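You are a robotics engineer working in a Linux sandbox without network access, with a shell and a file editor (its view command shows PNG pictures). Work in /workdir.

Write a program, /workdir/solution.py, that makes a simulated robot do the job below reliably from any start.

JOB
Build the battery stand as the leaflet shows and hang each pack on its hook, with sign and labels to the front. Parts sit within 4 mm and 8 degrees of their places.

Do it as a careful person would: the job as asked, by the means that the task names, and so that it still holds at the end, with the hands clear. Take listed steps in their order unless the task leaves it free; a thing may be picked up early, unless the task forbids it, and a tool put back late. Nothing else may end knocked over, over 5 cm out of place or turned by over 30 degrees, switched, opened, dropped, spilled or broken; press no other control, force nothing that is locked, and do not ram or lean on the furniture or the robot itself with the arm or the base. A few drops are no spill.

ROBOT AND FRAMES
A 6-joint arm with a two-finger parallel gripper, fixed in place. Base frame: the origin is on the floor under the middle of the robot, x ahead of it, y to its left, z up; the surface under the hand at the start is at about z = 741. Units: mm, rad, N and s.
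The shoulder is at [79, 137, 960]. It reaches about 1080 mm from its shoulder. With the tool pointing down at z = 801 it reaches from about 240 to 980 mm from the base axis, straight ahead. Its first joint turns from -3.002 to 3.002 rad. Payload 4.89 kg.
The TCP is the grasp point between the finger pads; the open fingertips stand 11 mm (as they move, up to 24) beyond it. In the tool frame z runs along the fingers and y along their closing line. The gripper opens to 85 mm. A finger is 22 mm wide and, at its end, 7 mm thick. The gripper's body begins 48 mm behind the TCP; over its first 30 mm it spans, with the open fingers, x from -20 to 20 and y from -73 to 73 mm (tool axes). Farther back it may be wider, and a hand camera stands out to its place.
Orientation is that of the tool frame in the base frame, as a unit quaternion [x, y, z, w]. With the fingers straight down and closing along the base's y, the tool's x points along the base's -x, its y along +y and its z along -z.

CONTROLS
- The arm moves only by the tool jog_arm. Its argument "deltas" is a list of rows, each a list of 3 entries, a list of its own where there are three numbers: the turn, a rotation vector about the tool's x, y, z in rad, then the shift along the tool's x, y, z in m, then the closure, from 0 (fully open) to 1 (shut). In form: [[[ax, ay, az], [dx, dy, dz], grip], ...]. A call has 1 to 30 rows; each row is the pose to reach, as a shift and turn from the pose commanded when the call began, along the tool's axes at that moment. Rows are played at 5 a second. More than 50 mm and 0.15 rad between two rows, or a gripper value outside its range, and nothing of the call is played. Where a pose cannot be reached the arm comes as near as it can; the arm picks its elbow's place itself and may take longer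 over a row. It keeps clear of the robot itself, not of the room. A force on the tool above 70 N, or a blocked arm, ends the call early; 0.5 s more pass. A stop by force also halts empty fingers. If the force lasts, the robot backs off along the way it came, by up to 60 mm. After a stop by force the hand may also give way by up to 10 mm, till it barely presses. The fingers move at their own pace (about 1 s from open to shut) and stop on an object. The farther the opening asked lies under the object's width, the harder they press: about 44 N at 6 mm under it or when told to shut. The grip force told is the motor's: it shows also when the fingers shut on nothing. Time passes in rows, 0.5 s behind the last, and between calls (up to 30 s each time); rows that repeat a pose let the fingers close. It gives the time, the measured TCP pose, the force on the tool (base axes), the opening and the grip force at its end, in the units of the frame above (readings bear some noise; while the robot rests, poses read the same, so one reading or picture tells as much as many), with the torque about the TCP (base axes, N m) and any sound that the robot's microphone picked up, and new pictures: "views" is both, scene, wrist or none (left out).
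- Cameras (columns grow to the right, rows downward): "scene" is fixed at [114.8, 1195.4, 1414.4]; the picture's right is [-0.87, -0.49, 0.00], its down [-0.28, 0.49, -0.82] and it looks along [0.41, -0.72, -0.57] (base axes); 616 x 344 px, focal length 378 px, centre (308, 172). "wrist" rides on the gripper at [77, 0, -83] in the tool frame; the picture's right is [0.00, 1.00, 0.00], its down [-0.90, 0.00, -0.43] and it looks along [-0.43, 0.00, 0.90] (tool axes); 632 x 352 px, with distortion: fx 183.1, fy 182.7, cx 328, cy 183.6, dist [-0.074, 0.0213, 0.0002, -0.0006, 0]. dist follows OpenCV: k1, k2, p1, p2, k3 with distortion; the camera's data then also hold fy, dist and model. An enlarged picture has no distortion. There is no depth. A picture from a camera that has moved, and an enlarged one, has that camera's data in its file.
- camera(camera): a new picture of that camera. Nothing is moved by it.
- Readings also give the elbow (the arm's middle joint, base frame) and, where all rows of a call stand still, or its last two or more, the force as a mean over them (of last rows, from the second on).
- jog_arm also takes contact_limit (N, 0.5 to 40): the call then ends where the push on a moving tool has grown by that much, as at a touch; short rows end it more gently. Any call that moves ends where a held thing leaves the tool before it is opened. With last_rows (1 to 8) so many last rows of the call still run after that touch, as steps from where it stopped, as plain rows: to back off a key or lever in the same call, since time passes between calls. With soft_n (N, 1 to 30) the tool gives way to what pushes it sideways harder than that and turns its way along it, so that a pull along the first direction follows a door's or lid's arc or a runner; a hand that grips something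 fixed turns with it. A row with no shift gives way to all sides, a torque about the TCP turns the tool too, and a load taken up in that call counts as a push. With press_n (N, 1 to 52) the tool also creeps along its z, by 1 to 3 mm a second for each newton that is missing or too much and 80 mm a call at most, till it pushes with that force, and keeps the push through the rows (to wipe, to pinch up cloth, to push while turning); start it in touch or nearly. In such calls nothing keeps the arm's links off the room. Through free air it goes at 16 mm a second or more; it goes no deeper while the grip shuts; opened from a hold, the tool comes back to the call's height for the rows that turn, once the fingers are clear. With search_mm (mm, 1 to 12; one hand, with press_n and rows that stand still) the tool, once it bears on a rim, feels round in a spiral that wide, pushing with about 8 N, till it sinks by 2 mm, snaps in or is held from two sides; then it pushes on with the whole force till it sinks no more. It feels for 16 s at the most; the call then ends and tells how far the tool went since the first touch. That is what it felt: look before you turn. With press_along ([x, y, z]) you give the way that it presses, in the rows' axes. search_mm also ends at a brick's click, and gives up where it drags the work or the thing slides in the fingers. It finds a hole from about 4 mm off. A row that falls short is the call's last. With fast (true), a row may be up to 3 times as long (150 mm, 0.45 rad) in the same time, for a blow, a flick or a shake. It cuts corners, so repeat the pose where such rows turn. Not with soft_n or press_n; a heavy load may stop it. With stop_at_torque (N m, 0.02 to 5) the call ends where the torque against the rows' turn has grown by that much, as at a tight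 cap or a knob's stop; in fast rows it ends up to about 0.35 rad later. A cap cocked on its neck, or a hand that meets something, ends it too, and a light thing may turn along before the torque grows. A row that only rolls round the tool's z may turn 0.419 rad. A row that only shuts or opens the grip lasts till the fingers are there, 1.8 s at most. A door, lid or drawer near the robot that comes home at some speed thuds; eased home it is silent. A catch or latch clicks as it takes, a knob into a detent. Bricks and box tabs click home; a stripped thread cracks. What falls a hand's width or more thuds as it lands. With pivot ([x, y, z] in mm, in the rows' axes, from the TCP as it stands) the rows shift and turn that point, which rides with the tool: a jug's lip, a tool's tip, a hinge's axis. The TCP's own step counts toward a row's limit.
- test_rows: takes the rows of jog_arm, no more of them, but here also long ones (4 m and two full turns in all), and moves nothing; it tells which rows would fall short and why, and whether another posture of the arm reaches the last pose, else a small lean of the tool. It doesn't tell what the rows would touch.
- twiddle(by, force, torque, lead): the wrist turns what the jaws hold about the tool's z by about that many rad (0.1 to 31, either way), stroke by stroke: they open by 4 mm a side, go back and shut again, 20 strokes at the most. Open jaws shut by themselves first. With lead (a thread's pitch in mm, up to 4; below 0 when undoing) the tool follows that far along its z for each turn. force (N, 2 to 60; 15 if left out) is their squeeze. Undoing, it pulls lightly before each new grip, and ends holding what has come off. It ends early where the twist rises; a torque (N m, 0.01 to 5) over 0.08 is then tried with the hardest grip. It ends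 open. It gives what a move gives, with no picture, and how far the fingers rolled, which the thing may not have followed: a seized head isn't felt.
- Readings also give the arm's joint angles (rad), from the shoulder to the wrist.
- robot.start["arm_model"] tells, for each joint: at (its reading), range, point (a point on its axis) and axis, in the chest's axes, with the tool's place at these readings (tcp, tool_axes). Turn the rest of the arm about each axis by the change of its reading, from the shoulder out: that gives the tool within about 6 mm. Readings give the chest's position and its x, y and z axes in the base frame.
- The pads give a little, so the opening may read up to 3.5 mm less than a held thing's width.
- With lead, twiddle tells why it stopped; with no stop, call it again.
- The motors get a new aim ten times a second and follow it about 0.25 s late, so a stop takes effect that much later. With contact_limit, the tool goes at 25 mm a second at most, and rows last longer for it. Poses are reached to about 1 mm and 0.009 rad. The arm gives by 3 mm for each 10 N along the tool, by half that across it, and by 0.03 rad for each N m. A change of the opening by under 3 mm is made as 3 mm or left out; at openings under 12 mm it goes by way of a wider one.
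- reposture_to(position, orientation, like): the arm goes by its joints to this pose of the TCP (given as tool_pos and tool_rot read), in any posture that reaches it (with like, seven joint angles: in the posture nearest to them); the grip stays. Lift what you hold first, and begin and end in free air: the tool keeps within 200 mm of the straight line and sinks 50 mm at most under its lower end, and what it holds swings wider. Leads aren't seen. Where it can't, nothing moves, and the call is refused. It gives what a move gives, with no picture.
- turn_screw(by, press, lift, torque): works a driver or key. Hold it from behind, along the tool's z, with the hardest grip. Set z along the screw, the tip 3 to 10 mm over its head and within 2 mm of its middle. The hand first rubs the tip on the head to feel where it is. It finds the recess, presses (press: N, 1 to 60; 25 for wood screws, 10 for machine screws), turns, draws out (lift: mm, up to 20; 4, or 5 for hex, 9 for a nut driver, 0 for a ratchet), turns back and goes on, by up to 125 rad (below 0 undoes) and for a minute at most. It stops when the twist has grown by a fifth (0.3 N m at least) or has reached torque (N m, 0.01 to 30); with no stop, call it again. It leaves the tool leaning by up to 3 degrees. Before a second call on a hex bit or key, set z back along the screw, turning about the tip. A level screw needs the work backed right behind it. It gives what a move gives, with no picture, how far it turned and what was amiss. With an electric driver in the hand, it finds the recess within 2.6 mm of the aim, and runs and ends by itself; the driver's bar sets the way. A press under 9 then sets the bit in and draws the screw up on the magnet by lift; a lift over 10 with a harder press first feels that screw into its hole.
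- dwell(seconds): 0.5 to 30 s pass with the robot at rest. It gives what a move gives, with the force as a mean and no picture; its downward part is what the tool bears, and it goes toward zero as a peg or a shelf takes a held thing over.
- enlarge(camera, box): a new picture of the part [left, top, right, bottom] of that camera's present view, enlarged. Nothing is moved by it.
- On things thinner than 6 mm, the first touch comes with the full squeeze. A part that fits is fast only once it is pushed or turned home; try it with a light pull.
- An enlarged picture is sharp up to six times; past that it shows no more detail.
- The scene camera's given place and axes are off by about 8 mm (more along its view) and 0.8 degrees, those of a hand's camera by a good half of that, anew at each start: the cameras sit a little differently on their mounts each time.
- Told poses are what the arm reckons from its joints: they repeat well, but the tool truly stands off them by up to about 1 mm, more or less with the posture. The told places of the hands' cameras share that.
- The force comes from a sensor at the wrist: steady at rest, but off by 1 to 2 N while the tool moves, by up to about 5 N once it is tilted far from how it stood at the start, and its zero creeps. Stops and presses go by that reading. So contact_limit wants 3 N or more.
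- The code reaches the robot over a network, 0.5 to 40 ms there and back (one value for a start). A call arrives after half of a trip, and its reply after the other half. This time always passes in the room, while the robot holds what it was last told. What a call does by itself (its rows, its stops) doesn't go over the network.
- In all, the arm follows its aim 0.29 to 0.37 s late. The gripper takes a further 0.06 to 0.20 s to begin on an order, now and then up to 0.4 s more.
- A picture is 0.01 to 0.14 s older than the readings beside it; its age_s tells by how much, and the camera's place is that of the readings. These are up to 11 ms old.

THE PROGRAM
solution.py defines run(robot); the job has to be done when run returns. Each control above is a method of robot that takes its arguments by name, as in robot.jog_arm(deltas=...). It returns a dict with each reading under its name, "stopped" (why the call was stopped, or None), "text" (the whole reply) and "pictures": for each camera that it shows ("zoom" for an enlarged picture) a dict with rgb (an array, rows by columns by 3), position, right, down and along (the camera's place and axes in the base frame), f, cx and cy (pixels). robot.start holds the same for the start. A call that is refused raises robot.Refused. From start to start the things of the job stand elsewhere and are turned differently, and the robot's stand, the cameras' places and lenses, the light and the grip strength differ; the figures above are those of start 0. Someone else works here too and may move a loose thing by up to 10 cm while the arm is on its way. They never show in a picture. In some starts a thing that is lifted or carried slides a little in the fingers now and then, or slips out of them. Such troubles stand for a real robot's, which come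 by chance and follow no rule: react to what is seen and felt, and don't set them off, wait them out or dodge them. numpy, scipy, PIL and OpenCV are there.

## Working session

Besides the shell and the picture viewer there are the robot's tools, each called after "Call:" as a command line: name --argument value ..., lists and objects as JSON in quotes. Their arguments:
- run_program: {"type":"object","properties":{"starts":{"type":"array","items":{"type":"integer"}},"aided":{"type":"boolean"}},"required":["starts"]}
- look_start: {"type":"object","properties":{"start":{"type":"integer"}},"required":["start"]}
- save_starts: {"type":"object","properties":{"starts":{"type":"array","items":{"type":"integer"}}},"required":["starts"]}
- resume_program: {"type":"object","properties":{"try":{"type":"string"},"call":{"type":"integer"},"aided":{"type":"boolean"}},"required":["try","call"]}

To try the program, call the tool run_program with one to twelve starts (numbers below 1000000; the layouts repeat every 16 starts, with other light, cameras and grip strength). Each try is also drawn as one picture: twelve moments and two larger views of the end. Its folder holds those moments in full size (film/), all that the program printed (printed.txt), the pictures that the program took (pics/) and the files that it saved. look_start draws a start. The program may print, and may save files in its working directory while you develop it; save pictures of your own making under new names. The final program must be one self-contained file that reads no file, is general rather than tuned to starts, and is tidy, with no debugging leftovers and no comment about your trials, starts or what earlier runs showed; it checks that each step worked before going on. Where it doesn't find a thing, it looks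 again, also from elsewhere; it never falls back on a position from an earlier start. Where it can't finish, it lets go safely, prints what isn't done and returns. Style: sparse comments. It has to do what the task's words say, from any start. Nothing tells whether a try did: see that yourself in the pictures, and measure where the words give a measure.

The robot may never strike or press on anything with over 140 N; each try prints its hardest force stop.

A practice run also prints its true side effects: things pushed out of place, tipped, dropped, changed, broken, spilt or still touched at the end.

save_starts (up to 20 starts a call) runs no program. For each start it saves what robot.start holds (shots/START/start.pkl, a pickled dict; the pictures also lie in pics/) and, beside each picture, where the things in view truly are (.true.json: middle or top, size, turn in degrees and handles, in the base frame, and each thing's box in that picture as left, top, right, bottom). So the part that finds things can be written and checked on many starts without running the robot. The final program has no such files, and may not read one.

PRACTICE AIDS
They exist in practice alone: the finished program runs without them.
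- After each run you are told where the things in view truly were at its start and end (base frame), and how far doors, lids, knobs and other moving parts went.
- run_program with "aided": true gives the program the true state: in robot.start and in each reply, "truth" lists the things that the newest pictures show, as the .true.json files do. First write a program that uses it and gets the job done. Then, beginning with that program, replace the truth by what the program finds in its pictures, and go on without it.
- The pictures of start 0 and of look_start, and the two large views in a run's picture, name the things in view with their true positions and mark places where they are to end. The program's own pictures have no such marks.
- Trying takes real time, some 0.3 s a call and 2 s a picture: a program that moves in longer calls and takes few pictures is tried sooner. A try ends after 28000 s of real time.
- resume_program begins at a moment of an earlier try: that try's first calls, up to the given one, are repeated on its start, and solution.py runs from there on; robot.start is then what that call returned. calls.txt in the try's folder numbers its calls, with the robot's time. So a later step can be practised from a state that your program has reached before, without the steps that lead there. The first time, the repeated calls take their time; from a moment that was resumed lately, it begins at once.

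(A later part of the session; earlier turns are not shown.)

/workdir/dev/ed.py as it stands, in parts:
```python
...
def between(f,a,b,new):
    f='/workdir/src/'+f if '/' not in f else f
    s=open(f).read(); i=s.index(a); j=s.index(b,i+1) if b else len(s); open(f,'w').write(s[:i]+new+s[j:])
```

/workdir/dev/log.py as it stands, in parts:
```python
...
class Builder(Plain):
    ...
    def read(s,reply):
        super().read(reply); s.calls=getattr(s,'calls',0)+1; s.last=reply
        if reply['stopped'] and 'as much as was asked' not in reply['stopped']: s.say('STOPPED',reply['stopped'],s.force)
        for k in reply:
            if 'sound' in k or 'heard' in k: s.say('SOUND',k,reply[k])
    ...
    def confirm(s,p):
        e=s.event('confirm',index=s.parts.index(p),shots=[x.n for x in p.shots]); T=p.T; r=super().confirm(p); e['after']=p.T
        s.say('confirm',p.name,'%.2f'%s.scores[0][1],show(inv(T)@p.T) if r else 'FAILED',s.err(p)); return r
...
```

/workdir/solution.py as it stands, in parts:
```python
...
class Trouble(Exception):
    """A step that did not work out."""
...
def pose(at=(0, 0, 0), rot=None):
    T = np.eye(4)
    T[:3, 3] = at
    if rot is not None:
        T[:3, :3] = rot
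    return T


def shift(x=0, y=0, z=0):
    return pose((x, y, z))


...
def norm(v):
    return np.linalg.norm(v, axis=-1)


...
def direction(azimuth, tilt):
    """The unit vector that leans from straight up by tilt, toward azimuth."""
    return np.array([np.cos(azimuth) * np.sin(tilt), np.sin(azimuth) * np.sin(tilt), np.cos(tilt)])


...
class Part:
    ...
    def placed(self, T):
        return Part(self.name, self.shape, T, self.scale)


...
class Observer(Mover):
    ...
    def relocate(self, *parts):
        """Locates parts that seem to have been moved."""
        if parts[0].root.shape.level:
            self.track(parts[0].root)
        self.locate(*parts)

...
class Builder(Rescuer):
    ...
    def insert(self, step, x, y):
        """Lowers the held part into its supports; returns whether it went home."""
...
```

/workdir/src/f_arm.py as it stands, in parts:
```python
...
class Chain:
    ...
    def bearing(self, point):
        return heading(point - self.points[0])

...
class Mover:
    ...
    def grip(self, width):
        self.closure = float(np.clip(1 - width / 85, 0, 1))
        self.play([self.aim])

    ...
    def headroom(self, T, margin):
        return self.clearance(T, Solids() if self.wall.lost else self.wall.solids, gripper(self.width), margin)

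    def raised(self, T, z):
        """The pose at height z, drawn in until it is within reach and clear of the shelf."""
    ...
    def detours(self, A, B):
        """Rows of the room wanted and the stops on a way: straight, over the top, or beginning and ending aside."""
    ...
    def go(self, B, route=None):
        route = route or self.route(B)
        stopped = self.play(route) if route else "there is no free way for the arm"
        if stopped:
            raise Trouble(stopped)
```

```bash
cd /workdir && cat src/i_builder.py dev/flip.py dev/log.py dev/ed.py dev/odd.sh
```

```text
# ---------------------------------------------------------------- building

class Step:
    """A part, the parts that carry it, and its place on them as a function of their present poses.

    depth: how far it is lowered into them; a pack, which is threaded on, has none."""

    def __init__(self, part, supports, place, depth=0):
        self.part, self.supports, self.place, self.depth = part, supports, place, depth * part.scale
        self.pinches = part.shape.pinches if depth else part.shape.pinches[:2]
        self.checked, self.tries, self.balks = False, 0, 0

    def sits(self, mm, degrees):
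        part, goal = self.part, self.place()
        turns = [norm(turn_of(inv(T) @ part.T)) for T in ([goal, goal @ FLIP] if part.shape.twin else [goal])]
        return not part.lost and norm(part.centre - part.placed(goal).centre) < mm and min(turns) < degrees * DEG


def leaflet(foot, parts):
    """The steps in the leaflet's order: posts, cross bar, hooks, packs, sign."""
    posts, (bar,), hooks, (sign,) = ([p for p in parts if p.shape is shape] for shape in (POST, BAR, HOOK, SIGN))
    packs = [next(p for p in parts if p.shape is shape) for shape in PACKS.values()]

    def facing(at, line):
        return upright(at, heading(line * np.sign(line @ foot.T[:3, 0])))

    def in_forks(z):
        a, b = (post.world((0, 0, 170)) for post in posts)
        return facing((a + b) / 2, b - a) @ shift(z=(z - 170) * foot.scale)

    def on_bar(x):
        return facing(bar.world((0, 0, 22)), bar.T[:3, 0]) @ pose(np.array([x, 0, -20]) * foot.scale)

    def on_peg(hook, spot=PEG[-1] - 3 * Z):
        return facing(hook.world(spot), hook.T[:3, 0]) @ pose(-HOLE * foot.scale)

    sockets = sorted((-100, 100), key=lambda x: -norm(foot.world((x, 30, 0)) - sign.centre))
    place = functools.partial
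    return ([Step(post, [foot], place(foot.at, x, 30, 12), 38) for post, x in zip(posts, sockets)]
            + [Step(bar, posts, place(in_forks, 137), 38)]
            + [Step(hook, [bar], place(on_bar, x), 20) for hook, x in zip(hooks, HOOK_PLACES.values())]
            + [Step(pack, [hook], place(on_peg, hook)) for pack, hook in zip(packs, hooks)]
            + [Step(sign, posts, place(in_forks, 159), 16)])


class Builder(Rescuer):
    """Works through the leaflet, checking each step and doing it again where need be."""
    TRIES = 14
    OFFSETS = [(0, 0), (0, 1), (0, -1), (1, 0), (-1, 0), (1, 1.5), (-1, -1.5), (-1, 1.5), (1, -1.5)]

    def __init__(self, robot):
        super().__init__(robot)
        self.foot, self.steps = None, []

    def pending(self):
        return [step for step in self.steps if not (step.checked and step.sits(12, 20))]

    def step_of(self, part):
        return next(step for step in self.steps if step.part is part)

    def leads(self, part):
        """A part that was lost near its place, or near where it was taken, may have fallen in there."""
        for T in (self.step_of(part).place(), part.source):
            if T is not None and norm((part.placed(T).centre - part.centre)[:2]) < 40:
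                yield part.placed(T)
        yield from super().leads(part)

    def pull_out(self, step):
        """Lifts the held part, or draws it off the peg that it hangs on."""
        if step.depth or step.supports[0].solids.distances(step.part.world([HOLE])).min() > 6:
            return self.lift()
        for spot in PEG[2::-1]:
            self.move(step.place(spot) @ inv(self.hold), 3, contact_limit=6)

    def approach(self, step):
        """Brings the held part near its place, and makes sure of how both stand."""
        stops = [shift(z=step.depth + 30)] if step.depth else [shift(0, -55, 120), shift(0, -55, 7)]
        for stop in stops:
            self.go(step.place() @ stop @ inv(self.hold))
            eye = (self.tool @ CAMERA)[:3, 3]
            if not self.confirm(min(step.supports, key=lambda part: norm(part.centre - eye))):
                self.relocate(*step.supports)
                if self.pending()[0] is not step:
                    raise Trouble("the stand has come apart")
                self.go(step.place() @ stop @ inv(self.hold))
        self.regauge()

    def insert(self, step, x, y):
        """Lowers the held part into its supports; returns whether it went home."""
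        goal = step.place() @ shift(1.2 * x, 1.2 * y)
        T = shift(z=step.depth + 3) @ goal @ inv(self.hold)
        self.move(shift(z=12) @ T, 10)
        if not self.move(T, 3, contact_limit=5):
            self.settle(T, self.hold[:3, 3])
            left = self.lower(goal[2, 3])
            if left < 3:
                return True
            if left < step.depth - 6:
                self.regauge()
                if step.sits(step.depth if step.balks else 5, 4):
                    return True
        self.move(shift(z=T[2, 3] + 25 - self.aim[2, 3]) @ self.aim, 5)
        return False

    def hang(self, step, x, z):
        """Threads the held pack onto its peg; returns whether the peg then bears it."""
        poses = [step.place(spot) @ shift(3 * x, 0, 3 * z) @ inv(self.hold) for spot in PEG]
        hole, along = apply(self.hold, HOLE * self.held.scale), step.place()[:3, 1]
        way_back = [self.aim]
        self.move(poses[0], 5)
        free = self.weigh()
        for T in poses:
            if self.move(T, 3, contact_limit=4) or abs((self.weigh() - free) @ along) > 2:
                break
            self.settle(T, hole)
            way_back.insert(0, T)
        else:
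            for _ in range(8):
                self.play([shift(z=-1) @ self.aim])
                if (self.weigh() - free)[2] > 1.2:
                    return True
        for T in way_back:
            self.move(T, 3)
        return False

    def straighten(self, posts):
        """Rocks the posts upright by the held sign, since the packs have drawn them forward in their sockets."""
        sag = np.mean([post.world((0, 0, 170)) - post.world((0, 0, 19)) for post in posts], axis=0)
        plumb = shift(*-np.clip(sag[:2], -2.5, 2.5)) @ self.aim
        for T in (pose(4 * self.foot.T[:3, 1]) @ plumb, plumb):
            self.move(T, 1.5, contact_limit=6)

    def check(self, step):
        part = step.part
        self.locate(*step.supports, part)
        if part.strayed and part.shape is POST and step.sits(4, 8):
            part.T = self.sight_fork(part)
        elif part.strayed:
            part.T = self.right_way_round(part, part.T, part.shots, 0.03)
        step.checked = step.sits(4, 8)
        if step.checked:
            part.base = step.supports[0] if len(step.supports) == 1 else self.foot

    def put_aside(self):
        step = self.step_of(self.held)
        self.failed_grips.append(step.place() @ inv(self.hold))
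        self.put_down(self.stages(step))

    def perform(self, step):
        part = step.part
        step.balks += self.held is part
        if self.held and (self.held is not part or step.balks % 2 == 0):
            self.put_aside()
        self.locate(*step.supports)
        if self.pending()[0] is not step:
            raise Trouble("the stand has come apart")
        if not self.held:
            self.locate(part)
            if step.sits(4, 8):
                return self.check(step)
            grip = self.plan(part, part.T, step.place(), step.pinches)
            if not grip or self.failures_near(grip.T @ grip.tool) > 1:
                return self.restage(step)
            self.take(part, grip)
            self.pull_out(step)
        self.approach(step)
        for offset in self.OFFSETS[:5 + 4 * step.balks]:
            if self.clearance(step.place() @ inv(self.hold), self.things(), gripper(self.width), 0.1) < -1:
                self.put_aside()
                raise Trouble(f"the {part.name} has turned in the fingers")
            if (self.insert if step.depth else self.hang)(step, *offset):
                if part.shape is SIGN:
                    self.straighten(step.supports)
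                part.T, part.base, self.held = step.place(), self.foot, None
                self.release()
                return self.check(step)
            self.regauge()
        raise Trouble(f"the {part.name} won't go into its place")

    def inspect(self):
        """Looks at every part of the finished stand."""
        self.locate(self.foot, *(step.part for step in self.steps))
        for step in self.steps:
            if not step.sits(4, 8):
                self.check(step)

    def build(self):
        for attempt in range(3):
            try:
                self.foot = self.survey()
                break
            except Trouble as trouble:
                if attempt == 2:
                    raise
                print(f"Looking again: {trouble}.")
        self.steps = leaflet(self.foot, self.parts)
        while self.pending():
            step = self.pending()[0]
            step.tries += 1
            if step.tries > self.TRIES:
                raise Trouble(f"the {step.part.name} could not be fitted")
            try:
                self.perform(step)
                if not self.pending():
                    self.inspect()
            except Trouble as trouble:
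                print(f"Trying again: {trouble}.")
                if self.closure and not self.held:
                    self.release()

    def stand_clear(self):
        try:
            if self.held:
                self.put_down(self.rests(self.held))
            self.lookout(self.chain.bearing(self.tool[:3, 3]))
        except (Trouble, self.robot.Refused):
            self.release()


def run(robot):
    builder = Builder(robot)
    try:
        builder.build()
        print("The stand is built and the packs hang on their hooks.")
    except (Trouble, robot.Refused) as trouble:
        undone = ", ".join(step.part.name for step in builder.pending()) or "everything"
        print(f"Stopped: {trouble}. Not done: {undone}.")
    builder.stand_clear()


Logged=Builder
class Builder(Logged):
    """Puts the posts in wrongly on purpose, to exercise the fork check."""
    def __init__(s,robot):
        super().__init__(robot); s.rng=np.random.default_rng(int(robot.start['pictures']['scene']['rgb'].sum())); s.done=[]
    def perform(s,step):
        p=step.part
        if p.shape is HOOK: s.steps=s.steps[:3]; return
        if p.shape is POST and p not in s.done:
            if not s.held:
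                s.locate(p)
                rests=[r for r in s.rests(p) if abs(r[2,2])<.5]
                for i in s.rng.permutation(len(rests)):
                    g=s.plan(p,p.T,rests[i],POST.pinches)
                    if g: break
                s.take(p,g); s.lift(); s.regauge(); s.put_down([rests[i]]+rests); s.locate(p)
                s.done.append(p); k=s.rng.choice(4,p=[.1,.2,.35,.35]); m=shift(z=87.5*p.scale)
                p.T=p.T@m@turn(X*np.pi*(k//2))@turn(Z*np.pi/2*(k%2))@inv(m); p.strayed=True; s.say('WRONG',['none','quarter','upside','both'][k])
        super().perform(step)


import pickle, time, traceback
np.set_printoptions(precision=1,suppress=True,linewidth=200)
NAMES={'post':'forked post','cross bar':'cross bar','sign':'header sign','hook':'display hook','foot':'stand foot',**{c+' pack':'battery pack' for c in PACKS}}
def show(T): return f'{T[:3,3]}{turn_of(T)/DEG}'
def snap(p):
    n=p.name if p.name!='board' else ('fb' if p.shape.size[0]>260 else 'hb')
    return (n,p.T.copy(),p.scale,p.lost)
Plain=Builder
class Builder(Plain):
    def __init__(s,robot):
        super().__init__(robot); s.log=[]; s.events=[]; s.truth=robot.start.get('truth',[]); s.calls=0; s.last={}
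        global ME; ME=s
        class Proxy:
            def __getattr__(_,k): return getattr(robot,k)
            def test_rows(_,**k):
                r=robot.test_rows(**k); s.calls+=1
                s.verdict=r['text']
                if 'body' in r['text']: s.say('BARRED',r['text'][-150:])
                elif 'short' in r['text'] and 'joint 6' not in r['text']: s.say('VERDICT',r['text'][:400])
                return r
        s.robot=Proxy()
    def say(s,*a): print(f'[{s.calls}]',*a)
    def read(s,reply):
        super().read(reply); s.calls=getattr(s,'calls',0)+1; s.last=reply
        if reply['stopped'] and 'as much as was asked' not in reply['stopped']: s.say('STOPPED',reply['stopped'],s.force)
        for k in reply:
            if 'sound' in k or 'heard' in k: s.say('SOUND',k,reply[k])
    def play(s,poses,**k):
        r=super().play(poses,**k)
        if r=='the arm fell short': s.say('SHORT',s.verdict[:500],'|',s.last['text'][:900].replace('\n',' '))
        if not r and poses and norm(turn_of(inv(poses[-1])@s.tool))>.06: s.say('SHORT turn',norm(turn_of(inv(poses[-1])@s.tool)),s.verdict[:300])
        return r
    def zoom(s,camera,box,most=np.inf):
        o=s.robot.enlarge(camera=camera,box=[float(v) for v in box]); pic=o['pictures']['zoom']; s.calls+=1
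        cover=s.bulk()+(s.held.solids if s.held else Solids())
        x=Shot(pic,s.mounts[camera],cover,most); x.n=len(s.log); x.truth=s.truth=o.get('truth',[])
        s.log.append(dict(camera=camera,pic={k:v for k,v in pic.items() if k!='rgb'},most=most,cover=(cover.frames,cover.halves),truth=s.truth,tool=s.tool.copy(),width=s.width,angles=s.angles,call=s.calls))
        return x
    def err(s,p,shots=None):
        truth=[t for r in s.log[-(shots or 2):] for t in r['truth']]
        ts=[t for t in truth if t['name']==NAMES.get(p.name) or p.name=='board' and 'board' in t['name']]
        if not ts: return ''
        t=min(ts,key=lambda t:norm(p.centre-t['centre'])); e=(p.centre-t['centre'])@p.T[:3,:3]
        return f'ERR {e} yaw {wrap(2*(heading(p.T[:3,0])-t["yaw"]*DEG))/DEG/2:.1f} tilt {np.arccos(min(1,p.T[2,2]))/DEG:.1f}/{t["tilt"]}'+(' BIG' if norm(e)>2.5 else '')
    def event(s,kind,**kw):
        e=dict(kind=kind,first=len(s.log),parts=[snap(p) for p in s.parts],bases=[s.parts.index(p.base) if p.base else None for p in s.parts],mounts={k:m.T.copy() for k,m in s.mounts.items()},held=s.parts.index(s.held) if s.held else None,call=s.calls,tool=s.tool.copy(),width=s.width,**kw)
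        s.events.append(e); s.scores=[]; return e
    def match(s,part,T,shots,room,search=True,**kw):
        r=super().match(part,T,shots,room,search,**kw); getattr(s,'scores',[]).append((part,r[0])); return r
    def measure(s,*parts):
        e=s.event('measure',index=[s.parts.index(p) for p in parts]); T0=[p.T for p in parts]
        r=super().measure(*parts); e['shots']=[[x.n for x in p.shots] for p in parts]; e['after']=[p.T for p in parts]
        for p,T in zip(parts,T0):
            s.say('measure',p.name,'%.2f'%max(v for q,v in s.scores if q is p),'MISSING' if p in r else show(inv(T)@p.T),s.err(p,2*len(parts)),'mark %.2f'%markings(p,p.shots,s.screens(p)) if p.shape.marks else '')
        return r
    def confirm(s,p):
        e=s.event('confirm',index=s.parts.index(p),shots=[x.n for x in p.shots]); T=p.T; r=super().confirm(p); e['after']=p.T
        s.say('confirm',p.name,'%.2f'%s.scores[0][1],show(inv(T)@p.T) if r else 'FAILED',s.err(p)); return r
    def regauge(s):
        p=s.held; e=s.event('regauge',index=s.parts.index(p)); T=p.T; t=time.process_time(); super().regauge(); e['after']=p.T
        s.say('regauge',p.name,show(inv(T)@p.T),s.err(p),'w',s.width,s.last['gripper_force'],'%.1fs'%(time.process_time()-t))
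    def find(s,p):
        s.event('find',index=s.parts.index(p)); s.say('FIND',p.name,p.centre); super().find(p)
    def sight_fork(s,p):
        s.event('fork',index=s.parts.index(p)); r=super().sight_fork(p); s.say('FORK',[round(float(v),2) for _,v in s.scores],turn_of(inv(p.T)@r)/DEG); return r
    def examine(s,p,lead,*a):
        s.event('examine',index=s.parts.index(p),lead=lead.T); r=super().examine(p,lead,*a)
        s.say('EXAMINE',p.name,lead.centre,'%.2f'%r[0],show(r[1]),s.err(p.placed(r[1]),3)); return r
    def spot(s,part,*a):
        s.event('spot'); r=super().spot(part,*a); s.say('spot',part.name,r and (r.centre,round(r.scale,3),s.err(r,9),'%.2f'%s.match(r,r.T,a[1],slack(r.shape),False)[0])); return r
    def sight_fingers(s):
        s.event('fingers'); r=super().sight_fingers(); m=s.mounts['wrist']; s.say('fingers',show(m.T),'%.2f'%fit(r,{m:leeway(.01)},search=False)); return r
    def calibrate(s,foot,fingers,shots):
        s.event('calibrate',shots=[x.n for x in shots])
        try: super().calibrate(foot,fingers,shots)
        finally: s.say('calibrate',show(s.mounts['wrist'].T),'%.4f'%foot.scale,[t['size'][0]/244 for t in s.truth if t['name']=='stand foot'][:1],s.err(foot),[round(float(v),2) for _,v in s.scores])
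    def sight_scene(s,parts):
        s.event('scene'); super().sight_scene(parts); s.say('scene',show(s.mounts['scene'].T))
    def track(s,p):
        s.event('track',index=s.parts.index(p)); T=p.T; super().track(p); s.say('TRACK',p.name,show(inv(T)@p.T),s.err(p,3))
    def take(s,part,g):
        s.say('take',part.name,show(g.tool),'lean %.0f'%(lean(g.T@g.tool)/DEG),'open %.0f'%g.opening); super().take(part,g); s.say('  took',s.width,s.last['gripper_force'],s.force)
    def lower(s,*h):
        r=super().lower(*h); s.say('  lower left %.1f'%r,s.force,s.last['moment'],'JAM' if r>3 else ''); return r
    def weigh(s):
        r=super().weigh(); s.weighs.append(r); return r
    weighs=[]
    def hang(s,step,x,z):
        s.weighs=[]; r=super().hang(step,x,z); s.say('  hang',x,z,r or 'MISSED',*[(w-s.weighs[0])@step.place()[:3,:3] for w in s.weighs[1:]]); return r
    def restage(s,st): p=st.part; s.event('restage',index=s.parts.index(p)); s.say('RESTAGE',p.name,p.T[2,:3],apply(inv(s.wall.T),p.centre)); super().restage(st); s.say('  LEFT',p.T[2,:3],apply(inv(s.wall.T),p.centre))
    def shove(s,p): s.say('SHOVE',p.name); super().shove(p)
    def seat(s,p): s.say('  closed',s.width); return super().seat(p)
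    def straighten(s,posts):
        R=s.foot.T[:3,:3]; t=s.tool.copy()
        s.say('STRAIGHTEN',[(p.world((0,0,170))-p.world((0,0,19)))@R for p in posts],'sign',(s.held.centre-s.foot.world((0,30,205)))@R); super().straighten(posts); s.say('STRAIGHTENED',(s.tool-t)[:3,3]@R,s.force@R)
    def put_aside(s): s.say('ASIDE'); super().put_aside()
    def check(s,step):
        super().check(step); s.say('check',step.part.name,step.checked or 'OFF',(step.part.centre-step.part.placed(step.place()).centre)@s.foot.T[:3,:3])
    def perform(s,step):
        s.say('=====',step.part.name,step.tries,'t',s.last['clock']); super().perform(step)
    def inspect(s):
        s.say('===== inspect'); super().inspect()
plain_run=run
def run(robot):
    try: plain_run(robot)
    except Exception: print('CRASH',traceback.format_exc())
    try:
        tr=robot.enlarge(camera='scene',box=[0,0,616,344]).get('truth',[]); f=[t for t in tr if t['name']=='stand foot'][0]; k=f['size'][0]/244
        G={'forked post':[(x,30,74.5) for x in (-100,100)],'cross bar':[(0,30,137.5)],'header sign':[(0,30,180)],'display hook':[(x,3.5,138) for x in (-58,0,58)],'battery pack':[(x,-2,93) for x in (-58,0,58)]}
        for t in tr:
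            if t['name'] in G:
                e=min(((np.array(t['centre'])-f['centre'])@ME.foot.T[:3,:3]-k*np.array(g) for g in G[t['name']]),key=norm); print('END',t['name'],e,'%.1f'%norm(e),t['tilt'])
    except Exception: pass
    pickle.dump((ME.log,ME.events),open('data.pkl','wb'))
    print('\n'*3000)
def sub(f,a,b,n=1):
    f='/workdir/src/'+f if '/' not in f else f
    s=open(f).read(); assert s.count(a)>=1,(f,a); assert n==0 or s.count(a)==1,('many',f,a); open(f,'w').write(s.replace(a,b))
def between(f,a,b,new):
    f='/workdir/src/'+f if '/' not in f else f
    s=open(f).read(); i=s.index(a); j=s.index(b,i+1) if b else len(s); open(f,'w').write(s[:i]+new+s[j:])
#!/bin/bash
# usage: odd.sh run [lines]
grep -v '^$' /workdir/runs/$1/printed.txt | sed 's/  */ /g; s/ yaw [-0-9.]*//' | cut -c1-150 | grep -E 'FORK|WRONG|SHORT|SHOVE|DROP|LEFT|FAILED|MISSING|Trying|Looking|FIND|TRACK|BARRED|EXAM|Stopped|RESTAGE|ASIDE|JAM|MISSED|OFF|CRASH|STOPPED|SOUND|Error|built' | head -${2:-14}
```

```bash
cd /workdir && cat src/g_observer.py src/g_survey.py
```

```text
# ---------------------------------------------------------------- looking

class Observer(Mover):
    """Takes pictures and keeps the model of the things true to them."""
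    GRAIN = 0.3

    def __init__(self, robot):
        super().__init__(robot)
        self.mounts = {"wrist": Mount(), "scene": Mount()}

    def zoom(self, camera, box, most=np.inf):
        picture = self.robot.enlarge(camera=camera, box=[float(v) for v in box])["pictures"]["zoom"]
        return Shot(picture, self.mounts[camera], self.bulk() + (self.held.solids if self.held else Solids()), most)

    def bulk(self):
        return gripper(self.width).moved(self.tool) + self.chain.links(self.angles)

    def look(self, points, camera="wrist", margin=8):
        """An enlarged picture of the points, and of the margin around them, from where the camera is."""
        lens = self.robot.start["pictures"][camera]
        told = self.tool @ CAMERA if camera == "wrist" else camera_pose(lens)
        q = apply(inv(told @ self.mounts[camera].T), (points[:, None] + margin * CUBE).reshape(-1, 3))
        rays = np.c_[np.clip(q[:, :2] / np.maximum(q[:, 2:], 5), -2, 2), np.ones(len(q))]
        matrix = np.array([[lens["f"], 0, lens["cx"]], [0, lens["f"], lens["cy"]], [0, 0, 1]])
        pixels = cv2.projectPoints(rays, 0 * X, 0 * X, matrix, np.array(lens.get("dist", np.zeros(5))))[0][:, 0]
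        size = np.array(lens["rgb"].shape[1::-1])
        low, high = np.clip(pixels.min(axis=0), 0, size), np.clip(pixels.max(axis=0), 0, size)
        half = np.maximum((high - low) / 2, size / 11.8)
        middle = np.clip((low + high) / 2, half, size - half)
        return self.zoom(camera, [*(middle - half), *(middle + half)], max(q[:, 2].mean(), 80) / self.GRAIN)

    def view(self, points, toward, distance=220, skip=()):
        """Brings the hand's camera to see the points, from as near the direction `toward` as it can."""
        centre = (points.min(axis=0) + points.max(axis=0)) / 2
        distance = max(distance, 2 * norm(points - centre).max())
        # A lost part may stand upright anywhere.
        height = max((p.shape.size[2] - 8 for p in self.parts if p.lost and p.shape.painted), default=0)
        things, screens = self.things() + self.table.solids.moved(shift(z=height)), self.things(self.table, *skip)
        load = self.load() if self.held else gripper(85)
        options = []
        for azimuth, tilt, far in itertools.product(range(0, 360, 30), (10, 22, 35, 48), (1, 1.35, 1.7)):
            back = direction(heading(toward) + azimuth * DEG, tilt * DEG)
            eye = centre + back * distance * far
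            cost = norm(back - toward) + 0.3 * far + 0.7 * screens.hide(points, eye).mean()
            for roll, pan in itertools.product(range(0, 360, 45), (-22, 22) if self.held else (0,)):
                T = (pose(eye) @ turn(swing(Z, back)) @ hand((0, 0, 0), heading(back) + roll * DEG, -10 * DEG)
                     @ turn(X * pan * DEG) @ pose(-CAMERA[:3, 3]))
                x, y, z = (apply(inv(T), points) - CAMERA[:3, 3]).T
                missed = ((x < -0.58 * z) | (x > 0.33 * z) | (np.abs(y) > 1.2 * z)).mean()
                options.append((cost + 1.5 * missed + 0.2 * lean(T) + 0.05 * norm(T[:3, 0] - self.aim[:3, 0]), T))
        for _, T in sorted(options, key=lambda option: option[0]):
            route = self.clearance(T, things, load) > 22 and self.route(T)
            if route:
                self.go(T, route)
                if self.closure and not self.held:
                    self.grip(85)
                return
        raise Trouble("the camera can't get a view")

    def tour(self, points, azimuths, tilt=35, distance=220, skip=(), front=None):
        """Stops at views of the points from these azimuths, in degrees from the front or the robot's side."""
        centre = points.mean(axis=0)
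        front = heading(self.chain.points[0] - centre if front is None else front)
        ways = [direction(front + azimuth * DEG, tilt * DEG) for azimuth in azimuths]
        for toward in sorted(ways, key=lambda way: way @ (centre - self.tool[:3, 3])):
            yield self.view(points, toward, distance, skip)

    def screens(self, *skip):
        return self.things(*skip, *(p for p in self.parts if not p.shape.painted))

    def carriers(self):
        return [p for p in self.parts if p.shape in (FOOT, *RACKS)]

    def riders(self, part):
        return [p for p in self.parts if p.base is part]

    def update(self, part, T):
        """Moves a part of the model, with all that stands in it."""
        for rider in self.riders(part):
            self.update(rider, T @ inv(part.T) @ rider.T)
        part.T = T

    def match(self, part, T, shots, room, search=True):
        """The score and pose of the best fit of the part near pose T."""
        guess = part.placed(T)
        return fit([(guess, shot) for shot in shots], {guess: room}, self.screens(part), search), guess.T

    def confirm(self, part):
        """Whether the part is still in its place, as seen from where the camera is; refines its pose."""
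        shot, room = self.look(part.corners, margin=12), slack(part.shape)
        score, T = self.match(part, part.T, [shot], room * (1.5, 1.5, 1.5, 0.2, 0.2, 1.5, 0))
        sight = unit(part.centre - shot.T[:3, 3])
        if score < 0.8 * part.shape.least or norm(np.cross(sight, part.placed(T).centre - part.centre)) > 3.5:
            return False
        self.update(part, self.match(part, part.T, part.shots + [shot] * 2, 0.5 * room)[1])
        return True

    def measure(self, *parts):
        """Fits the parts to new pictures; returns those that are not where they were thought to be."""
        points = np.vstack([part.corners for part in parts])
        last = parts[-1]
        front = None if last.shape.twin or last.shape.level or last.T[2, 2] < 0.9 else -last.T[:3, 1]
        views = [[self.look(part.corners, margin=14) for part in parts]
                 for _ in self.tour(points, (-50, 50), skip=parts, front=front)]
        missing = []
        for part, shots in zip(parts, zip(*views)):
            part.shots = list(shots)
            score, T = self.match(part, part.T, shots, slack(part.shape))
            if score > part.shape.least and markings(part.placed(T), shots, self.screens(part)) > -0.1:
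                self.update(part, T)
            else:
                missing.append(part)
        return missing

    def locate(self, *parts):
        """Makes sure of where the parts are, wherever that may be."""
        known = [part for part in parts if not part.lost]
        missing = self.measure(*known) if known else []
        carriers = {part.root for part in missing if part.root.shape.level}
        if carriers:
            for carrier in carriers:
                self.track(carrier)
            missing = self.measure(*missing)
        for part in parts:
            if part.shape.level and part in missing:
                raise Trouble(f"the {part.name} can't be made out")
            if part.lost or part in missing:
                self.find(part)

    def relocate(self, *parts):
        """Locates parts that seem to have been moved."""
        if parts[0].root.shape.level:
            self.track(parts[0].root)
        self.locate(*parts)

    def spot(self, part, looks, shots, centre, radius, doubt=0.0):
        """Searches the shots for a level part; `looks` is its shape with all that it carries."""
        family, room = self.family(part), leeway(2, 2, min(doubt, 1.5), 0, 0, 1, 0.004 * (doubt > 0))
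        for _ in range(3):
            fits = []
            for merit, guess in search(part, shots, self.things(*family), centre, radius, doubt):
                for T in (guess.T, guess.T @ FLIP):
                    found = Part(part.name, looks, T, guess.scale)
                    score = fit([(found, shot) for shot in shots], {found: room}, self.screens(*family))
                    fits.append((score + merit, score, found))
            _, score, found = best_of(fits)
            if score > looks.least:
                return found
        return None

    def track(self, part):
        """Finds the foot or a board anew, keeping the hand above wherever it may have been moved to."""
        family = [p for p in self.family(part) if not p.lost]
        boxes = [box.moved(pose(D[:3, 3] / part.scale, D[:3, :3]))
                 for p in family for D in [inv(part.T) @ p.T] for box in p.shape.boxes]
        looks = Shape(boxes, least=min(1.3 * part.shape.least, 0.4), level=True)
        zone = Part("zone", Shape([Box(*looks.size[:2] / 2 + 100, (0, looks.size[2]))]), part.T)
        sunk = part.T[2, 3] + looks.size[2] + 25 - self.load().moved(self.aim).corners()[:, 2].min()
        self.go(self.raised(self.aim, self.aim[2, 3] + max(sunk, 0)))
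        with self.avoiding(zone):
            shots = self.overview(self.floor(part.centre))
        found = self.spot(part, looks, shots, self.floor(part.centre), 260)
        if found and norm(part.placed(found.T).corners - part.corners).max() > 3:
            self.update(part, found.T)

    def overview(self, centre):
        return [self.look(ring(centre, 230)) for _ in self.tour(ring(centre, 160), (-120, 0, 120), 25, 380)]

    def floor(self, point):
        return np.r_[point[:2], self.table.T[2, 3]]

    def family(self, part):
        return [part] + [p for rider in self.riders(part) for p in self.family(rider)]

    def find(self, part):
        """Searches the table for a loose part, beginning where it was last."""
        finds = []
        part.lost, part.base = True, None
        for rider in self.riders(part):
            rider.base = None
        for lead in self.leads(part):
            finds.append(self.examine(part, lead))
            if finds[-1][0] > 1.35 * part.shape.least:
                break
        score, T, shots = best_of(finds)
        if score < part.shape.least:
            raise Trouble(f"the {part.name} is nowhere to be seen")
        part.T, part.shots, part.lost, part.strayed = T, shots, False, True

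    def leads(self, part):
        """Poses in which the part may be, from wide views."""
        if part.solids.gap(self.things()) < 3:
            yield part.placed(part.T)
        for centre in [part.centre] + [carrier.centre for carrier in self.carriers()]:
            centre, visited = self.floor(centre), []
            for _, lead in search(part, self.overview(centre), self.things(), centre, 260):
                if len(visited) < 2 and all(norm(lead.centre - spot) > 30 for spot in visited):
                    visited.append(lead.centre)
                    yield lead

    def examine(self, part, lead, follow=True):
        """Looks closely where the part seems to lie; returns the best rating, its pose and the pictures."""
        radius = norm(part.shape.size) / 2 + 25
        points = np.vstack([ring(lead.centre, 0.7 * radius), lead.corners])
        with self.avoiding(lead):
            shots = [self.look(points, margin=20) for _ in self.tour(points, (-120, 0, 120), skip=[lead])]
        poses = [self.match(part, lead.T, shots, 4 * slack(part.shape))[1]]
        poses += [guess.T for _, guess in search(part, shots, self.things(), self.floor(lead.centre), radius)]
        rating, T = best_of(self.rate(part, T, shots) for T in poses)
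        framed = all(shot.inside(shot.project(part.placed(T).corners)).all() for shot in shots)
        if follow and rating > part.shape.least and not framed:
            return self.examine(part, part.placed(T), False)
        return rating, self.right_way_round(part, T, shots), shots

    def rate(self, part, T, shots):
        """Fits the part near pose T and rates that by every view, by its paint and by how it rests."""
        score, T = self.match(part, T, shots, slack(part.shape))
        guess, screens = part.placed(T), self.screens(part)
        worst = min(self.match(part, T, [shot], leeway(), False)[0] for shot in shots)
        paint = min(painted_share(guess, shots, screens) / 0.35, 1)
        misfit = np.clip((abs(guess.solids.gap(self.things(part))) - 2) / 40, 0, 0.15)
        return (score + worst) / 2 * paint - misfit + 0.2 * markings(guess, shots, screens), T

    def right_way_round(self, part, T, shots, handicap=0.0):
        """Of the poses that fill the same space as T, the one that explains the most edges."""
        body = Solids.of([box for box in part.shape.painted if box.half.max() > 5]).corners() * part.scale
        size, middle, fits = np.ptp(body, axis=0), pose((body.min(axis=0) + body.max(axis=0)) / 2), []
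        for Q in QUARTER_TURNS:
            if np.allclose(np.abs(apply(Q, size)), size):
                rating, U = self.rate(part, T @ middle @ Q @ inv(middle), shots)
                solids = part.placed(U).solids + self.screens(part)
                count = sum(Edges(part.placed(U), shot, solids + shot.cover).count for shot in shots)
                fits.append(((rating - 0.15 - 0.08 * (U[2, 2] < -0.9) - handicap * bool(fits)) * count, U))
        return best_of(fits)[1]

    def sight_fork(self, post):
        """A standing post's pose, by which way its fork can be seen through; upside down if by neither."""
        slot, top = Part("slot", SLOT, scale=post.scale), post.world(SLOT.points)
        fits = [(SLOT.least, post.at(z=POST.size[2]) @ turn(X * np.pi))]
        for _ in self.tour(top, range(0, 360, 90), skip=[post], front=post.T[:3, 0]):
            shot = self.look(top)
            x, y = np.abs(apply(inv(post.T), shot.T[:3, 3])[:2])
            T = post.T if x > y else post.T @ turn(Z * np.pi / 2)
            fits.append((self.match(slot, T, [shot], leeway(0.7, 0.7, 0.5))[0], T))
        return best_of(fits)[1]


class Surveyor(Observer):
    """Finds the foot, the boards and the cameras' true poses before the work begins."""

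    def lookout(self, bearing):
        """Goes to a high pose close to the robot, as near the bearing as the arm allows."""
        for angle in np.linspace(bearing, 0, 12):
            at = np.r_[self.chain.points[0, :2], TABLE_HEIGHT + 335] + 475 * direction(angle, 90 * DEG)
            T = self.raised(hand(at, angle, 10 * DEG), at[2])
            route = self.headroom(T, 0.15) > 10 and self.route(T)
            if route:
                return self.go(T, route)
        raise Trouble("there is no free way for the arm")

    def panorama(self, bearing):
        self.lookout(bearing)
        return self.look(ring(self.floor(self.chain.points[0] + 620 * direction(bearing, 90 * DEG)), 450))

    def sight_fingers(self):
        """Sets the hand's camera by how it sees the open fingers."""
        fingers, mount = Part("fingers", OPEN_FINGERS, self.tool), self.mounts["wrist"]
        points = OPEN_FINGERS.points
        groups = [points] + [points[s * points[:, 1] > 30] for s in SIDES]
        sightings = [(fingers, self.look(fingers.world(group), margin=16)) for group in groups]
        fits = []
        for y, z in itertools.product((-4, 4), range(-12, 13, 6)):
            mount.T = shift(0, y, z)
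            fit(sightings[:1], {mount: leeway(4, 3, 3, 0.5, 0.5, 0.5)})
            fits.append((fit(sightings, {mount: leeway(1, 1, 1, 0.3, 0.3, 0.3)}), mount.T))
        mount.T = best_of(fits)[1]
        return sightings

    def spot_foot(self):
        first = self.chain.bearing(self.tool[:3, 3])
        for bearing in (first, 0, 0.6, -0.6, 1.2, -1.2):
            shot = self.panorama(bearing)
            foot = self.spot(Part("foot", FOOT, scale=0.96), FOOT, [shot], self.floor(self.tool[:3, 3]), 700, 14)
            if foot:
                return foot
        raise Trouble("the foot is nowhere to be seen")

    def spot_board(self, shape, foot, shots):
        boxes = [box.moved(pose(spot)) for _, kind, spot in RACKS[shape] for box in kind.boxes]
        looks = Shape(shape.boxes + boxes, least=0.33, level=True)
        for offsets in ((), (-50, 50), (-15, 15)):
            shots += [self.panorama(self.chain.bearing(foot.centre) + offset * DEG) for offset in offsets]
            board = self.spot(Part("board", shape, scale=foot.scale), looks, shots, foot.T[:3, 3], 550, 2)
            if board:
                return board
        raise Trouble("a parts board is nowhere to be seen")

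    def spot_leaflet(self, board, shots):
        """Looks for the leaflet's easel behind a board."""
        leaflet, x = Part("leaflet", LEAFLET), apply(inv(self.wall.T), board.centre)[0]
        for reach in (120, 280):
            fits = [self.match(leaflet, self.wall.at(x + aside, 213), shots, leeway(12, 10, 0.5, 0, 0, 2))
                    for aside in range(-reach, reach + 1, 40)]
            score, leaflet.T = best_of(fits)
            if score > LEAFLET.least:
                return leaflet
            shots = shots + [self.panorama(self.chain.bearing(board.centre))]
        raise Trouble("the leaflet is nowhere to be seen")

    def calibrate(self, foot, fingers, shots):
        """Fits the foot and the hand's camera to each other, in views from all round."""
        mount, sightings = self.mounts["wrist"], [(foot, shot) for shot in shots]
        fit(sightings, {foot: leeway(3, 3, 3, 0, 0, 1, 0.005), mount: leeway(0.5, 0.5, 0.3, 0.4, 0.4, 0.1)})
        fit(fingers * 6 + sightings,
            {foot: leeway(1, 1, 1, 0, 0, 0.5, 0.005), mount: leeway(0.7, 0.7, 0.5, 0.3, 0.3, 0.1)})
        self.table.T = shift(z=foot.T[2, 3])
        if min(self.match(foot, foot.T, [shot], 0.2 * slack(FOOT), False)[0] for shot in shots) < FOOT.least:
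            raise Trouble("the views of the foot don't agree")

    def circle(self, foot):
        """Pictures of the foot with the hand turned three ways."""
        bearing = self.chain.bearing(foot.centre)
        for yaw, tilt in ((-85, 5), (0, 30), (85, 5)):
            poses = (hand(foot.centre, bearing + share * yaw * DEG, tilt * DEG)
                     @ pose(-CAMERA[:3, 3] - distance * direction(np.pi, 10 * DEG))
                     for share in (1, 0.7, 0.4) for distance in (300, 350, 400))
            things, load = self.things(), self.load()
            self.go(next((T for T in poses if self.clearance(T, things, load) > 25), self.aim))
            yield self.look(foot.corners, margin=20)

    def survey(self):
        """Returns the foot; the other parts go into the model where their boards should hold them."""
        self.parts = [part for part in self.parts if part.shape in (TABLE, PEDESTAL, WALL)]
        self.lookout(self.chain.bearing(self.tool[:3, 3]))
        fingers = self.sight_fingers()
        foot = self.spot_foot()
        self.parts.append(foot)
        shots, close = [], []
        for offset in (-28, 0, 28):
            shots.append(self.panorama(self.chain.bearing(foot.centre) + offset * DEG))
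            close.append(self.look(foot.corners, margin=45))
        again = self.spot(foot, FOOT, close, self.floor(foot.centre), 150, 14)
        if not again:
            raise Trouble("the foot is not where it seemed to be")
        foot.T, foot.scale = again.T, again.scale
        self.calibrate(foot, fingers, close)
        boards = {}
        for shape in RACKS:
            boards[shape] = self.spot_board(shape, foot, shots)
            self.parts.append(boards[shape])
        a, b = (board.T for board in boards.values())
        line = (b - a)[:3, 3] * np.sign((b - a)[:3, 3] @ a[:3, 0])
        self.wall.T, self.wall.lost = upright((a + b)[:3, 3] / 2, heading(line)), False
        self.parts.append(self.spot_leaflet(boards[FRAME_BOARD], shots))
        self.calibrate(foot, fingers, close + list(self.circle(foot)))
        for board in boards.values():
            board.scale = foot.scale
            T = pose(self.floor(board.T[:3, 3]), board.T[:3, :3])
            board.T = self.match(board, T, shots, 2 * slack(board.shape))[1]
        self.sight_scene([foot, *boards.values()])
        for shape, board in boards.items():
            board.shape = shape
            self.parts += [Part(name, kind, board.at(*spot), foot.scale, board) for name, kind, spot in RACKS[shape]]
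        self.sort_packs(shots)
        return foot

    def sight_scene(self, parts):
        """Sets the fixed camera by how it sees these parts."""
        mount = self.mounts["scene"]
        wide = self.look(np.vstack([part.corners for part in parts]), "scene", 50)
        fit([(part, wide) for part in parts], {mount: leeway(6, 6, 12, 0.7, 0.7, 0.7)})
        fit([(part, self.look(part.corners, "scene", 20)) for part in parts], {mount: leeway(2, 2, 4, 0.1, 0.1, 0.2)})

    def sort_packs(self, shots):
        """Tells by their colours which pack stands in which pocket."""
        packs = [part for part in self.parts if part.shape in PACKS.values()]

        def likeness(pack, T):
            seen = [colours(pack.placed(T), Box(18, (-1.5, -1.5), (25, 88)), shot, Solids()) for shot in shots]
            return sum(np.median(tint(rgb, pack.shape.paints[0])) for rgb in seen if rgb is not None)

        orders = itertools.permutations(pack.T for pack in packs)
        for pack, T in zip(packs, max(orders, key=lambda poses: sum(map(likeness, packs, poses)))):
            pack.T = T
```

```bash
cd /workdir && grep -n "def raised" -A9 src/f_arm.py && grep -n "def take" -A24 src/h_handler.py | head -40 && python - <<'E'
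import sys; sys.path.insert(0,'dev')
from ed import *
between('f_arm.py','    def raised(','    def detours(','''    def raised(self, T, z):
        """The pose at height z, drawn in if that brings it within reach and clear of the shelf."""
        T = shift(z=z - T[2, 3]) @ T
        inward = -direction(self.chain.bearing(T[:3, 3]), np.pi / 2)
        poses = (pose(far * inward) @ T for far in range(0, 241, 20))
        return next((U for U in poses if self.headroom(U, 0.2) > 20), T)

''')
between('h_handler.py','    def take(','        T = part.T @ G\n','''    def hover(self, T, opening):
        """Brings the open hand before a grip, which counts as failed if there is no way to it."""
        self.grip(opening)
        self.failed_grips.append(T)
        self.go(T @ shift(z=-70))
        self.failed_grips.pop()

    def take(self, part, grip):
        """Closes the fingers on the part."""
        part.T, G = grip.T, grip.tool
        self.hover(part.T @ G, grip.opening)
        if not self.confirm(part):
            self.relocate(part)
            if norm(part.corners - part.placed(grip.T).corners).max() > 5:
                raise Trouble(f"the {part.name} has moved")
            self.hover(part.T @ G, grip.opening)
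''')
E
sed -n '/def hover/,/def seat/p' src/h_handler.py; cat src/*.py dev/log.py dev/flip.py > solution.py && python -c "import ast;ast.parse(open('solution.py').read())" && python -m pyflakes solution.py 2>/dev/null | head
```

```text
196:    def raised(self, T, z):
197-        """The pose at height z, drawn in until it is within reach and clear of the shelf."""
198-        T = shift(z=z - T[2, 3]) @ T
199-        for _ in range(12):
200-            if self.headroom(T, 0.2) > 20:
201-                break
202-            T = pose(-20 * direction(self.chain.bearing(T[:3, 3]), np.pi / 2)) @ T
203-        return T
204-
205-    def detours(self, A, B):
92:    def take(self, part, grip):
93-        """Closes the fingers on the part."""
94-        part.T, G = grip.T, grip.tool
95-        self.grip(grip.opening)
96-        self.go(part.T @ G @ shift(z=-70))
97-        if not self.confirm(part):
98-            self.relocate(part)
99-            if norm(part.corners - part.placed(grip.T).corners).max() > 5:
100-                raise Trouble(f"the {part.name} has moved")
101-            self.grip(grip.opening)
102-            self.go(part.T @ G @ shift(z=-70))
103-        T = part.T @ G
104-        self.failed_grips.append(T)
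105-        self.move(T @ shift(z=-55))
106-        if not self.move(T @ shift(z=-2), 5, contact_limit=8):
107-            self.settle(T, 15 * Z)
108-        elif norm((T - self.tool)[:3, 3]) > 5:
109-            raise Trouble(f"something is in the way of the {part.name}")
110-        self.grip(0)
111-        self.play([self.aim] * 2)
112-        self.hold = self.seat(part)
113-        self.held, part.base, part.source = part, None, part.T
114-        self.failed_grips.pop()
115-
116-    def seat(self, part):
    def hover(self, T, opening):
        """Brings the open hand before a grip, which counts as failed if there is no way to it."""
        self.grip(opening)
        self.failed_grips.append(T)
        self.go(T @ shift(z=-70))
        self.failed_grips.pop()

    def take(self, part, grip):
        """Closes the fingers on the part."""
        part.T, G = grip.T, grip.tool
        self.hover(part.T @ G, grip.opening)
        if not self.confirm(part):
            self.relocate(part)
            if norm(part.corners - part.placed(grip.T).corners).max() > 5:
                raise Trouble(f"the {part.name} has moved")
            self.hover(part.T @ G, grip.opening)
        T = part.T @ G
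        self.failed_grips.append(T)
        self.move(T @ shift(z=-55))
        if not self.move(T @ shift(z=-2), 5, contact_limit=8):
            self.settle(T, 15 * Z)
        elif norm((T - self.tool)[:3, 3]) > 5:
            raise Trouble(f"something is in the way of the {part.name}")
        self.grip(0)
        self.play([self.aim] * 2)
        self.hold = self.seat(part)
        self.held, part.base, part.source = part, None, part.T
        self.failed_grips.pop()

    def seat(self, part):
```

Call:
run_program --starts '[2009,2004,2003,2001]' --aided true

```text
start 2009: the program ran to its end; ended at 802 s after 1027 calls; force stops 0; side effects: none; picture: runs/043_start2009/film.png
truly, at the start (base frame, mm): stand foot middle [470.0, -357.0, 770.0], turned -122.0 degrees; forked post middle [788.0, -197.0, 836.0], turned -134.0 degrees; forked post middle [723.0, -264.0, 836.0], turned -134.0 degrees; cross bar middle [673.0, -152.0, 767.0], turned -134.0 degrees; header sign middle [715.0, -192.0, 786.0], turned -134.0 degrees; display hook middle [341.0, -505.0, 780.0], turned -136.0 degrees; battery pack middle [351.0, -620.0, 797.0], turned -136.0 degrees; display hook middle [288.0, -556.0, 780.0], turned -136.0 degrees; battery pack middle [299.0, -671.0, 797.0], turned -136.0 degrees; display hook middle [236.0, -607.0, 780.0], turned -136.0 degrees; battery pack middle [403.0, -569.0, 797.0], turned -136.0 degrees; hook and battery board middle [315.0, -584.0, 766.0], turned -136.0 degrees
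truly, at the end (base frame, mm): stand foot middle [470.0, -357.0, 770.0], turned -122.0 degrees; forked post middle [444.0, -451.0, 840.0], turned -122.0 degrees; forked post middle [543.0, -292.0, 840.0], turned 58.0 degrees; cross bar middle [494.0, -371.0, 898.0], turned -122.0 degrees; header sign middle [715.0, -192.0, 786.0], turned -134.0 degrees; display hook middle [341.0, -505.0, 780.0], turned -136.0 degrees; battery pack middle [351.0, -620.0, 797.0], turned -136.0 degrees; display hook middle [288.0, -556.0, 780.0], turned -136.0 degrees; battery pack middle [299.0, -671.0, 797.0], turned -136.0 degrees; display hook middle [236.0, -607.0, 780.0], turned -136.0 degrees; battery pack middle [403.0, -569.0, 797.0], turned -136.0 degrees; frame parts board middle [715.0, -192.0, 763.0], turned -134.0 degrees

start 2004: the program ran to its end; ended at 1011 s after 573 calls; force stops 0; side effects: none; picture: runs/043_start2004/film.png
truly, at the start (base frame, mm): stand foot middle [412.0, 454.0, 766.0], turned -58.0 degrees; forked post middle [262.0, 787.0, 836.0], turned -47.0 degrees; forked post middle [330.0, 714.0, 836.0], turned -47.0 degrees; cross bar middle [207.0, 668.0, 762.0], turned -47.0 degrees; header sign middle [252.0, 710.0, 783.0], turned -47.0 degrees; display hook middle [594.0, 304.0, 776.0], turned -44.0 degrees; battery pack middle [716.0, 319.0, 795.0], turned -44.0 degrees; display hook middle [650.0, 250.0, 776.0], turned -44.0 degrees; battery pack middle [772.0, 265.0, 795.0], turned -44.0 degrees; display hook middle [705.0, 196.0, 776.0], turned -44.0 degrees; battery pack middle [660.0, 373.0, 795.0], turned -44.0 degrees; frame parts board middle [252.0, 710.0, 759.0], turned -47.0 degrees
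truly, at the end (base frame, mm): stand foot middle [412.0, 454.0, 766.0], turned -58.0 degrees; forked post middle [491.0, 385.0, 840.0], turned 122.0 degrees; forked post middle [385.0, 554.0, 840.0], turned -58.0 degrees; cross bar middle [438.0, 469.0, 903.0], turned -58.0 degrees; header sign middle [252.0, 710.0, 783.0], turned -47.0 degrees; display hook middle [594.0, 304.0, 776.0], turned -44.0 degrees; battery pack middle [716.0, 319.0, 795.0], turned -44.0 degrees; display hook middle [650.0, 250.0, 776.0], turned -44.0 degrees; battery pack middle [772.0, 265.0, 795.0], turned -44.0 degrees; display hook middle [705.0, 196.0, 776.0], turned -44.0 degrees; battery pack middle [660.0, 373.0, 795.0], turned -44.0 degrees; hook and battery board middle [678.0, 280.0, 762.0], turned -44.0 degrees

start 2003: the program ran to its end; ended at 923 s after 543 calls; force stops 0; side effects: none; picture: runs/043_start2003/film.png
truly, at the start (base frame, mm): stand foot middle [565.0, 221.0, 754.0], turned 129.0 degrees; forked post middle [432.0, 561.0, 822.0], turned -47.0 degrees; forked post middle [498.0, 490.0, 822.0], turned -47.0 degrees; cross bar middle [379.0, 446.0, 751.0], turned -47.0 degrees; header sign middle [423.0, 486.0, 771.0], turned -47.0 degrees; display hook middle [731.0, 104.0, 765.0], turned -47.0 degrees; battery pack middle [850.0, 112.0, 782.0], turned -47.0 degrees; display hook middle [782.0, 49.0, 765.0], turned -47.0 degrees; battery pack middle [901.0, 57.0, 782.0], turned -47.0 degrees; display hook middle [833.0, -6.0, 765.0], turned -47.0 degrees; battery pack middle [799.0, 167.0, 782.0], turned -47.0 degrees; frame parts board middle [423.0, 486.0, 748.0], turned -47.0 degrees; stand leaflet middle [559.0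, 668.0, 863.0], turned -49.0 degrees
truly, at the end (base frame, mm): stand foot middle [565.0, 221.0, 754.0], turned 129.0 degrees; forked post middle [603.0, 128.0, 826.0], turned -51.0 degrees; forked post middle [481.0, 277.0, 826.0], turned 129.0 degrees; cross bar middle [542.0, 203.0, 887.0], turned -51.0 degrees; header sign middle [423.0, 486.0, 771.0], turned -47.0 degrees; display hook middle [731.0, 104.0, 765.0], turned -47.0 degrees; battery pack middle [850.0, 112.0, 782.0], turned -47.0 degrees; display hook middle [782.0, 49.0, 765.0], turned -47.0 degrees; battery pack middle [901.0, 57.0, 782.0], turned -47.0 degrees; display hook middle [833.0, -6.0, 765.0], turned -47.0 degrees; battery pack middle [799.0, 167.0, 782.0], turned -47.0 degrees; frame parts board middle [423.0, 486.0, 748.0], turned -47.0 degrees

start 2001: the program ran to its end; ended at 1039 s after 591 calls; force stops 0; side effects: none; picture: runs/043_start2001/film.png
truly, at the start (base frame, mm): stand foot middle [496.0, 434.0, 760.0], turned -50.0 degrees; forked post middle [671.0, 748.0, 828.0], turned -101.0 degrees; forked post middle [652.0, 653.0, 828.0], turned -101.0 degrees; cross bar middle [545.0, 723.0, 756.0], turned -101.0 degrees; header sign middle [604.0, 712.0, 776.0], turned -101.0 degrees; display hook middle [540.0, 246.0, 770.0], turned -94.0 degrees; battery pack middle [629.0, 165.0, 788.0], turned -94.0 degrees; display hook middle [535.0, 171.0, 770.0], turned -94.0 degrees; battery pack middle [624.0, 89.0, 788.0], turned -94.0 degrees; display hook middle [530.0, 95.0, 770.0], turned -94.0 degrees; battery pack middle [633.0, 241.0, 788.0], turned -94.0 degrees; frame parts board middle [604.0, 712.0, 753.0], turned -101.0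 degrees
truly, at the end (base frame, mm): stand foot middle [496.0, 434.0, 760.0], turned -50.0 degrees; forked post middle [580.0, 377.0, 832.0], turned -50.0 degrees; forked post middle [456.0, 528.0, 832.0], turned 130.0 degrees; cross bar middle [519.0, 453.0, 894.0], turned -50.0 degrees; header sign middle [604.0, 712.0, 776.0], turned -101.0 degrees; display hook middle [540.0, 246.0, 770.0], turned -94.0 degrees; battery pack middle [629.0, 165.0, 788.0], turned -94.0 degrees; display hook middle [535.0, 171.0, 770.0], turned -94.0 degrees; battery pack middle [624.0, 89.0, 788.0], turned -94.0 degrees; display hook middle [530.0, 95.0, 770.0], turned -94.0 degrees; battery pack middle [633.0, 241.0, 788.0], turned -94.0 degrees
```

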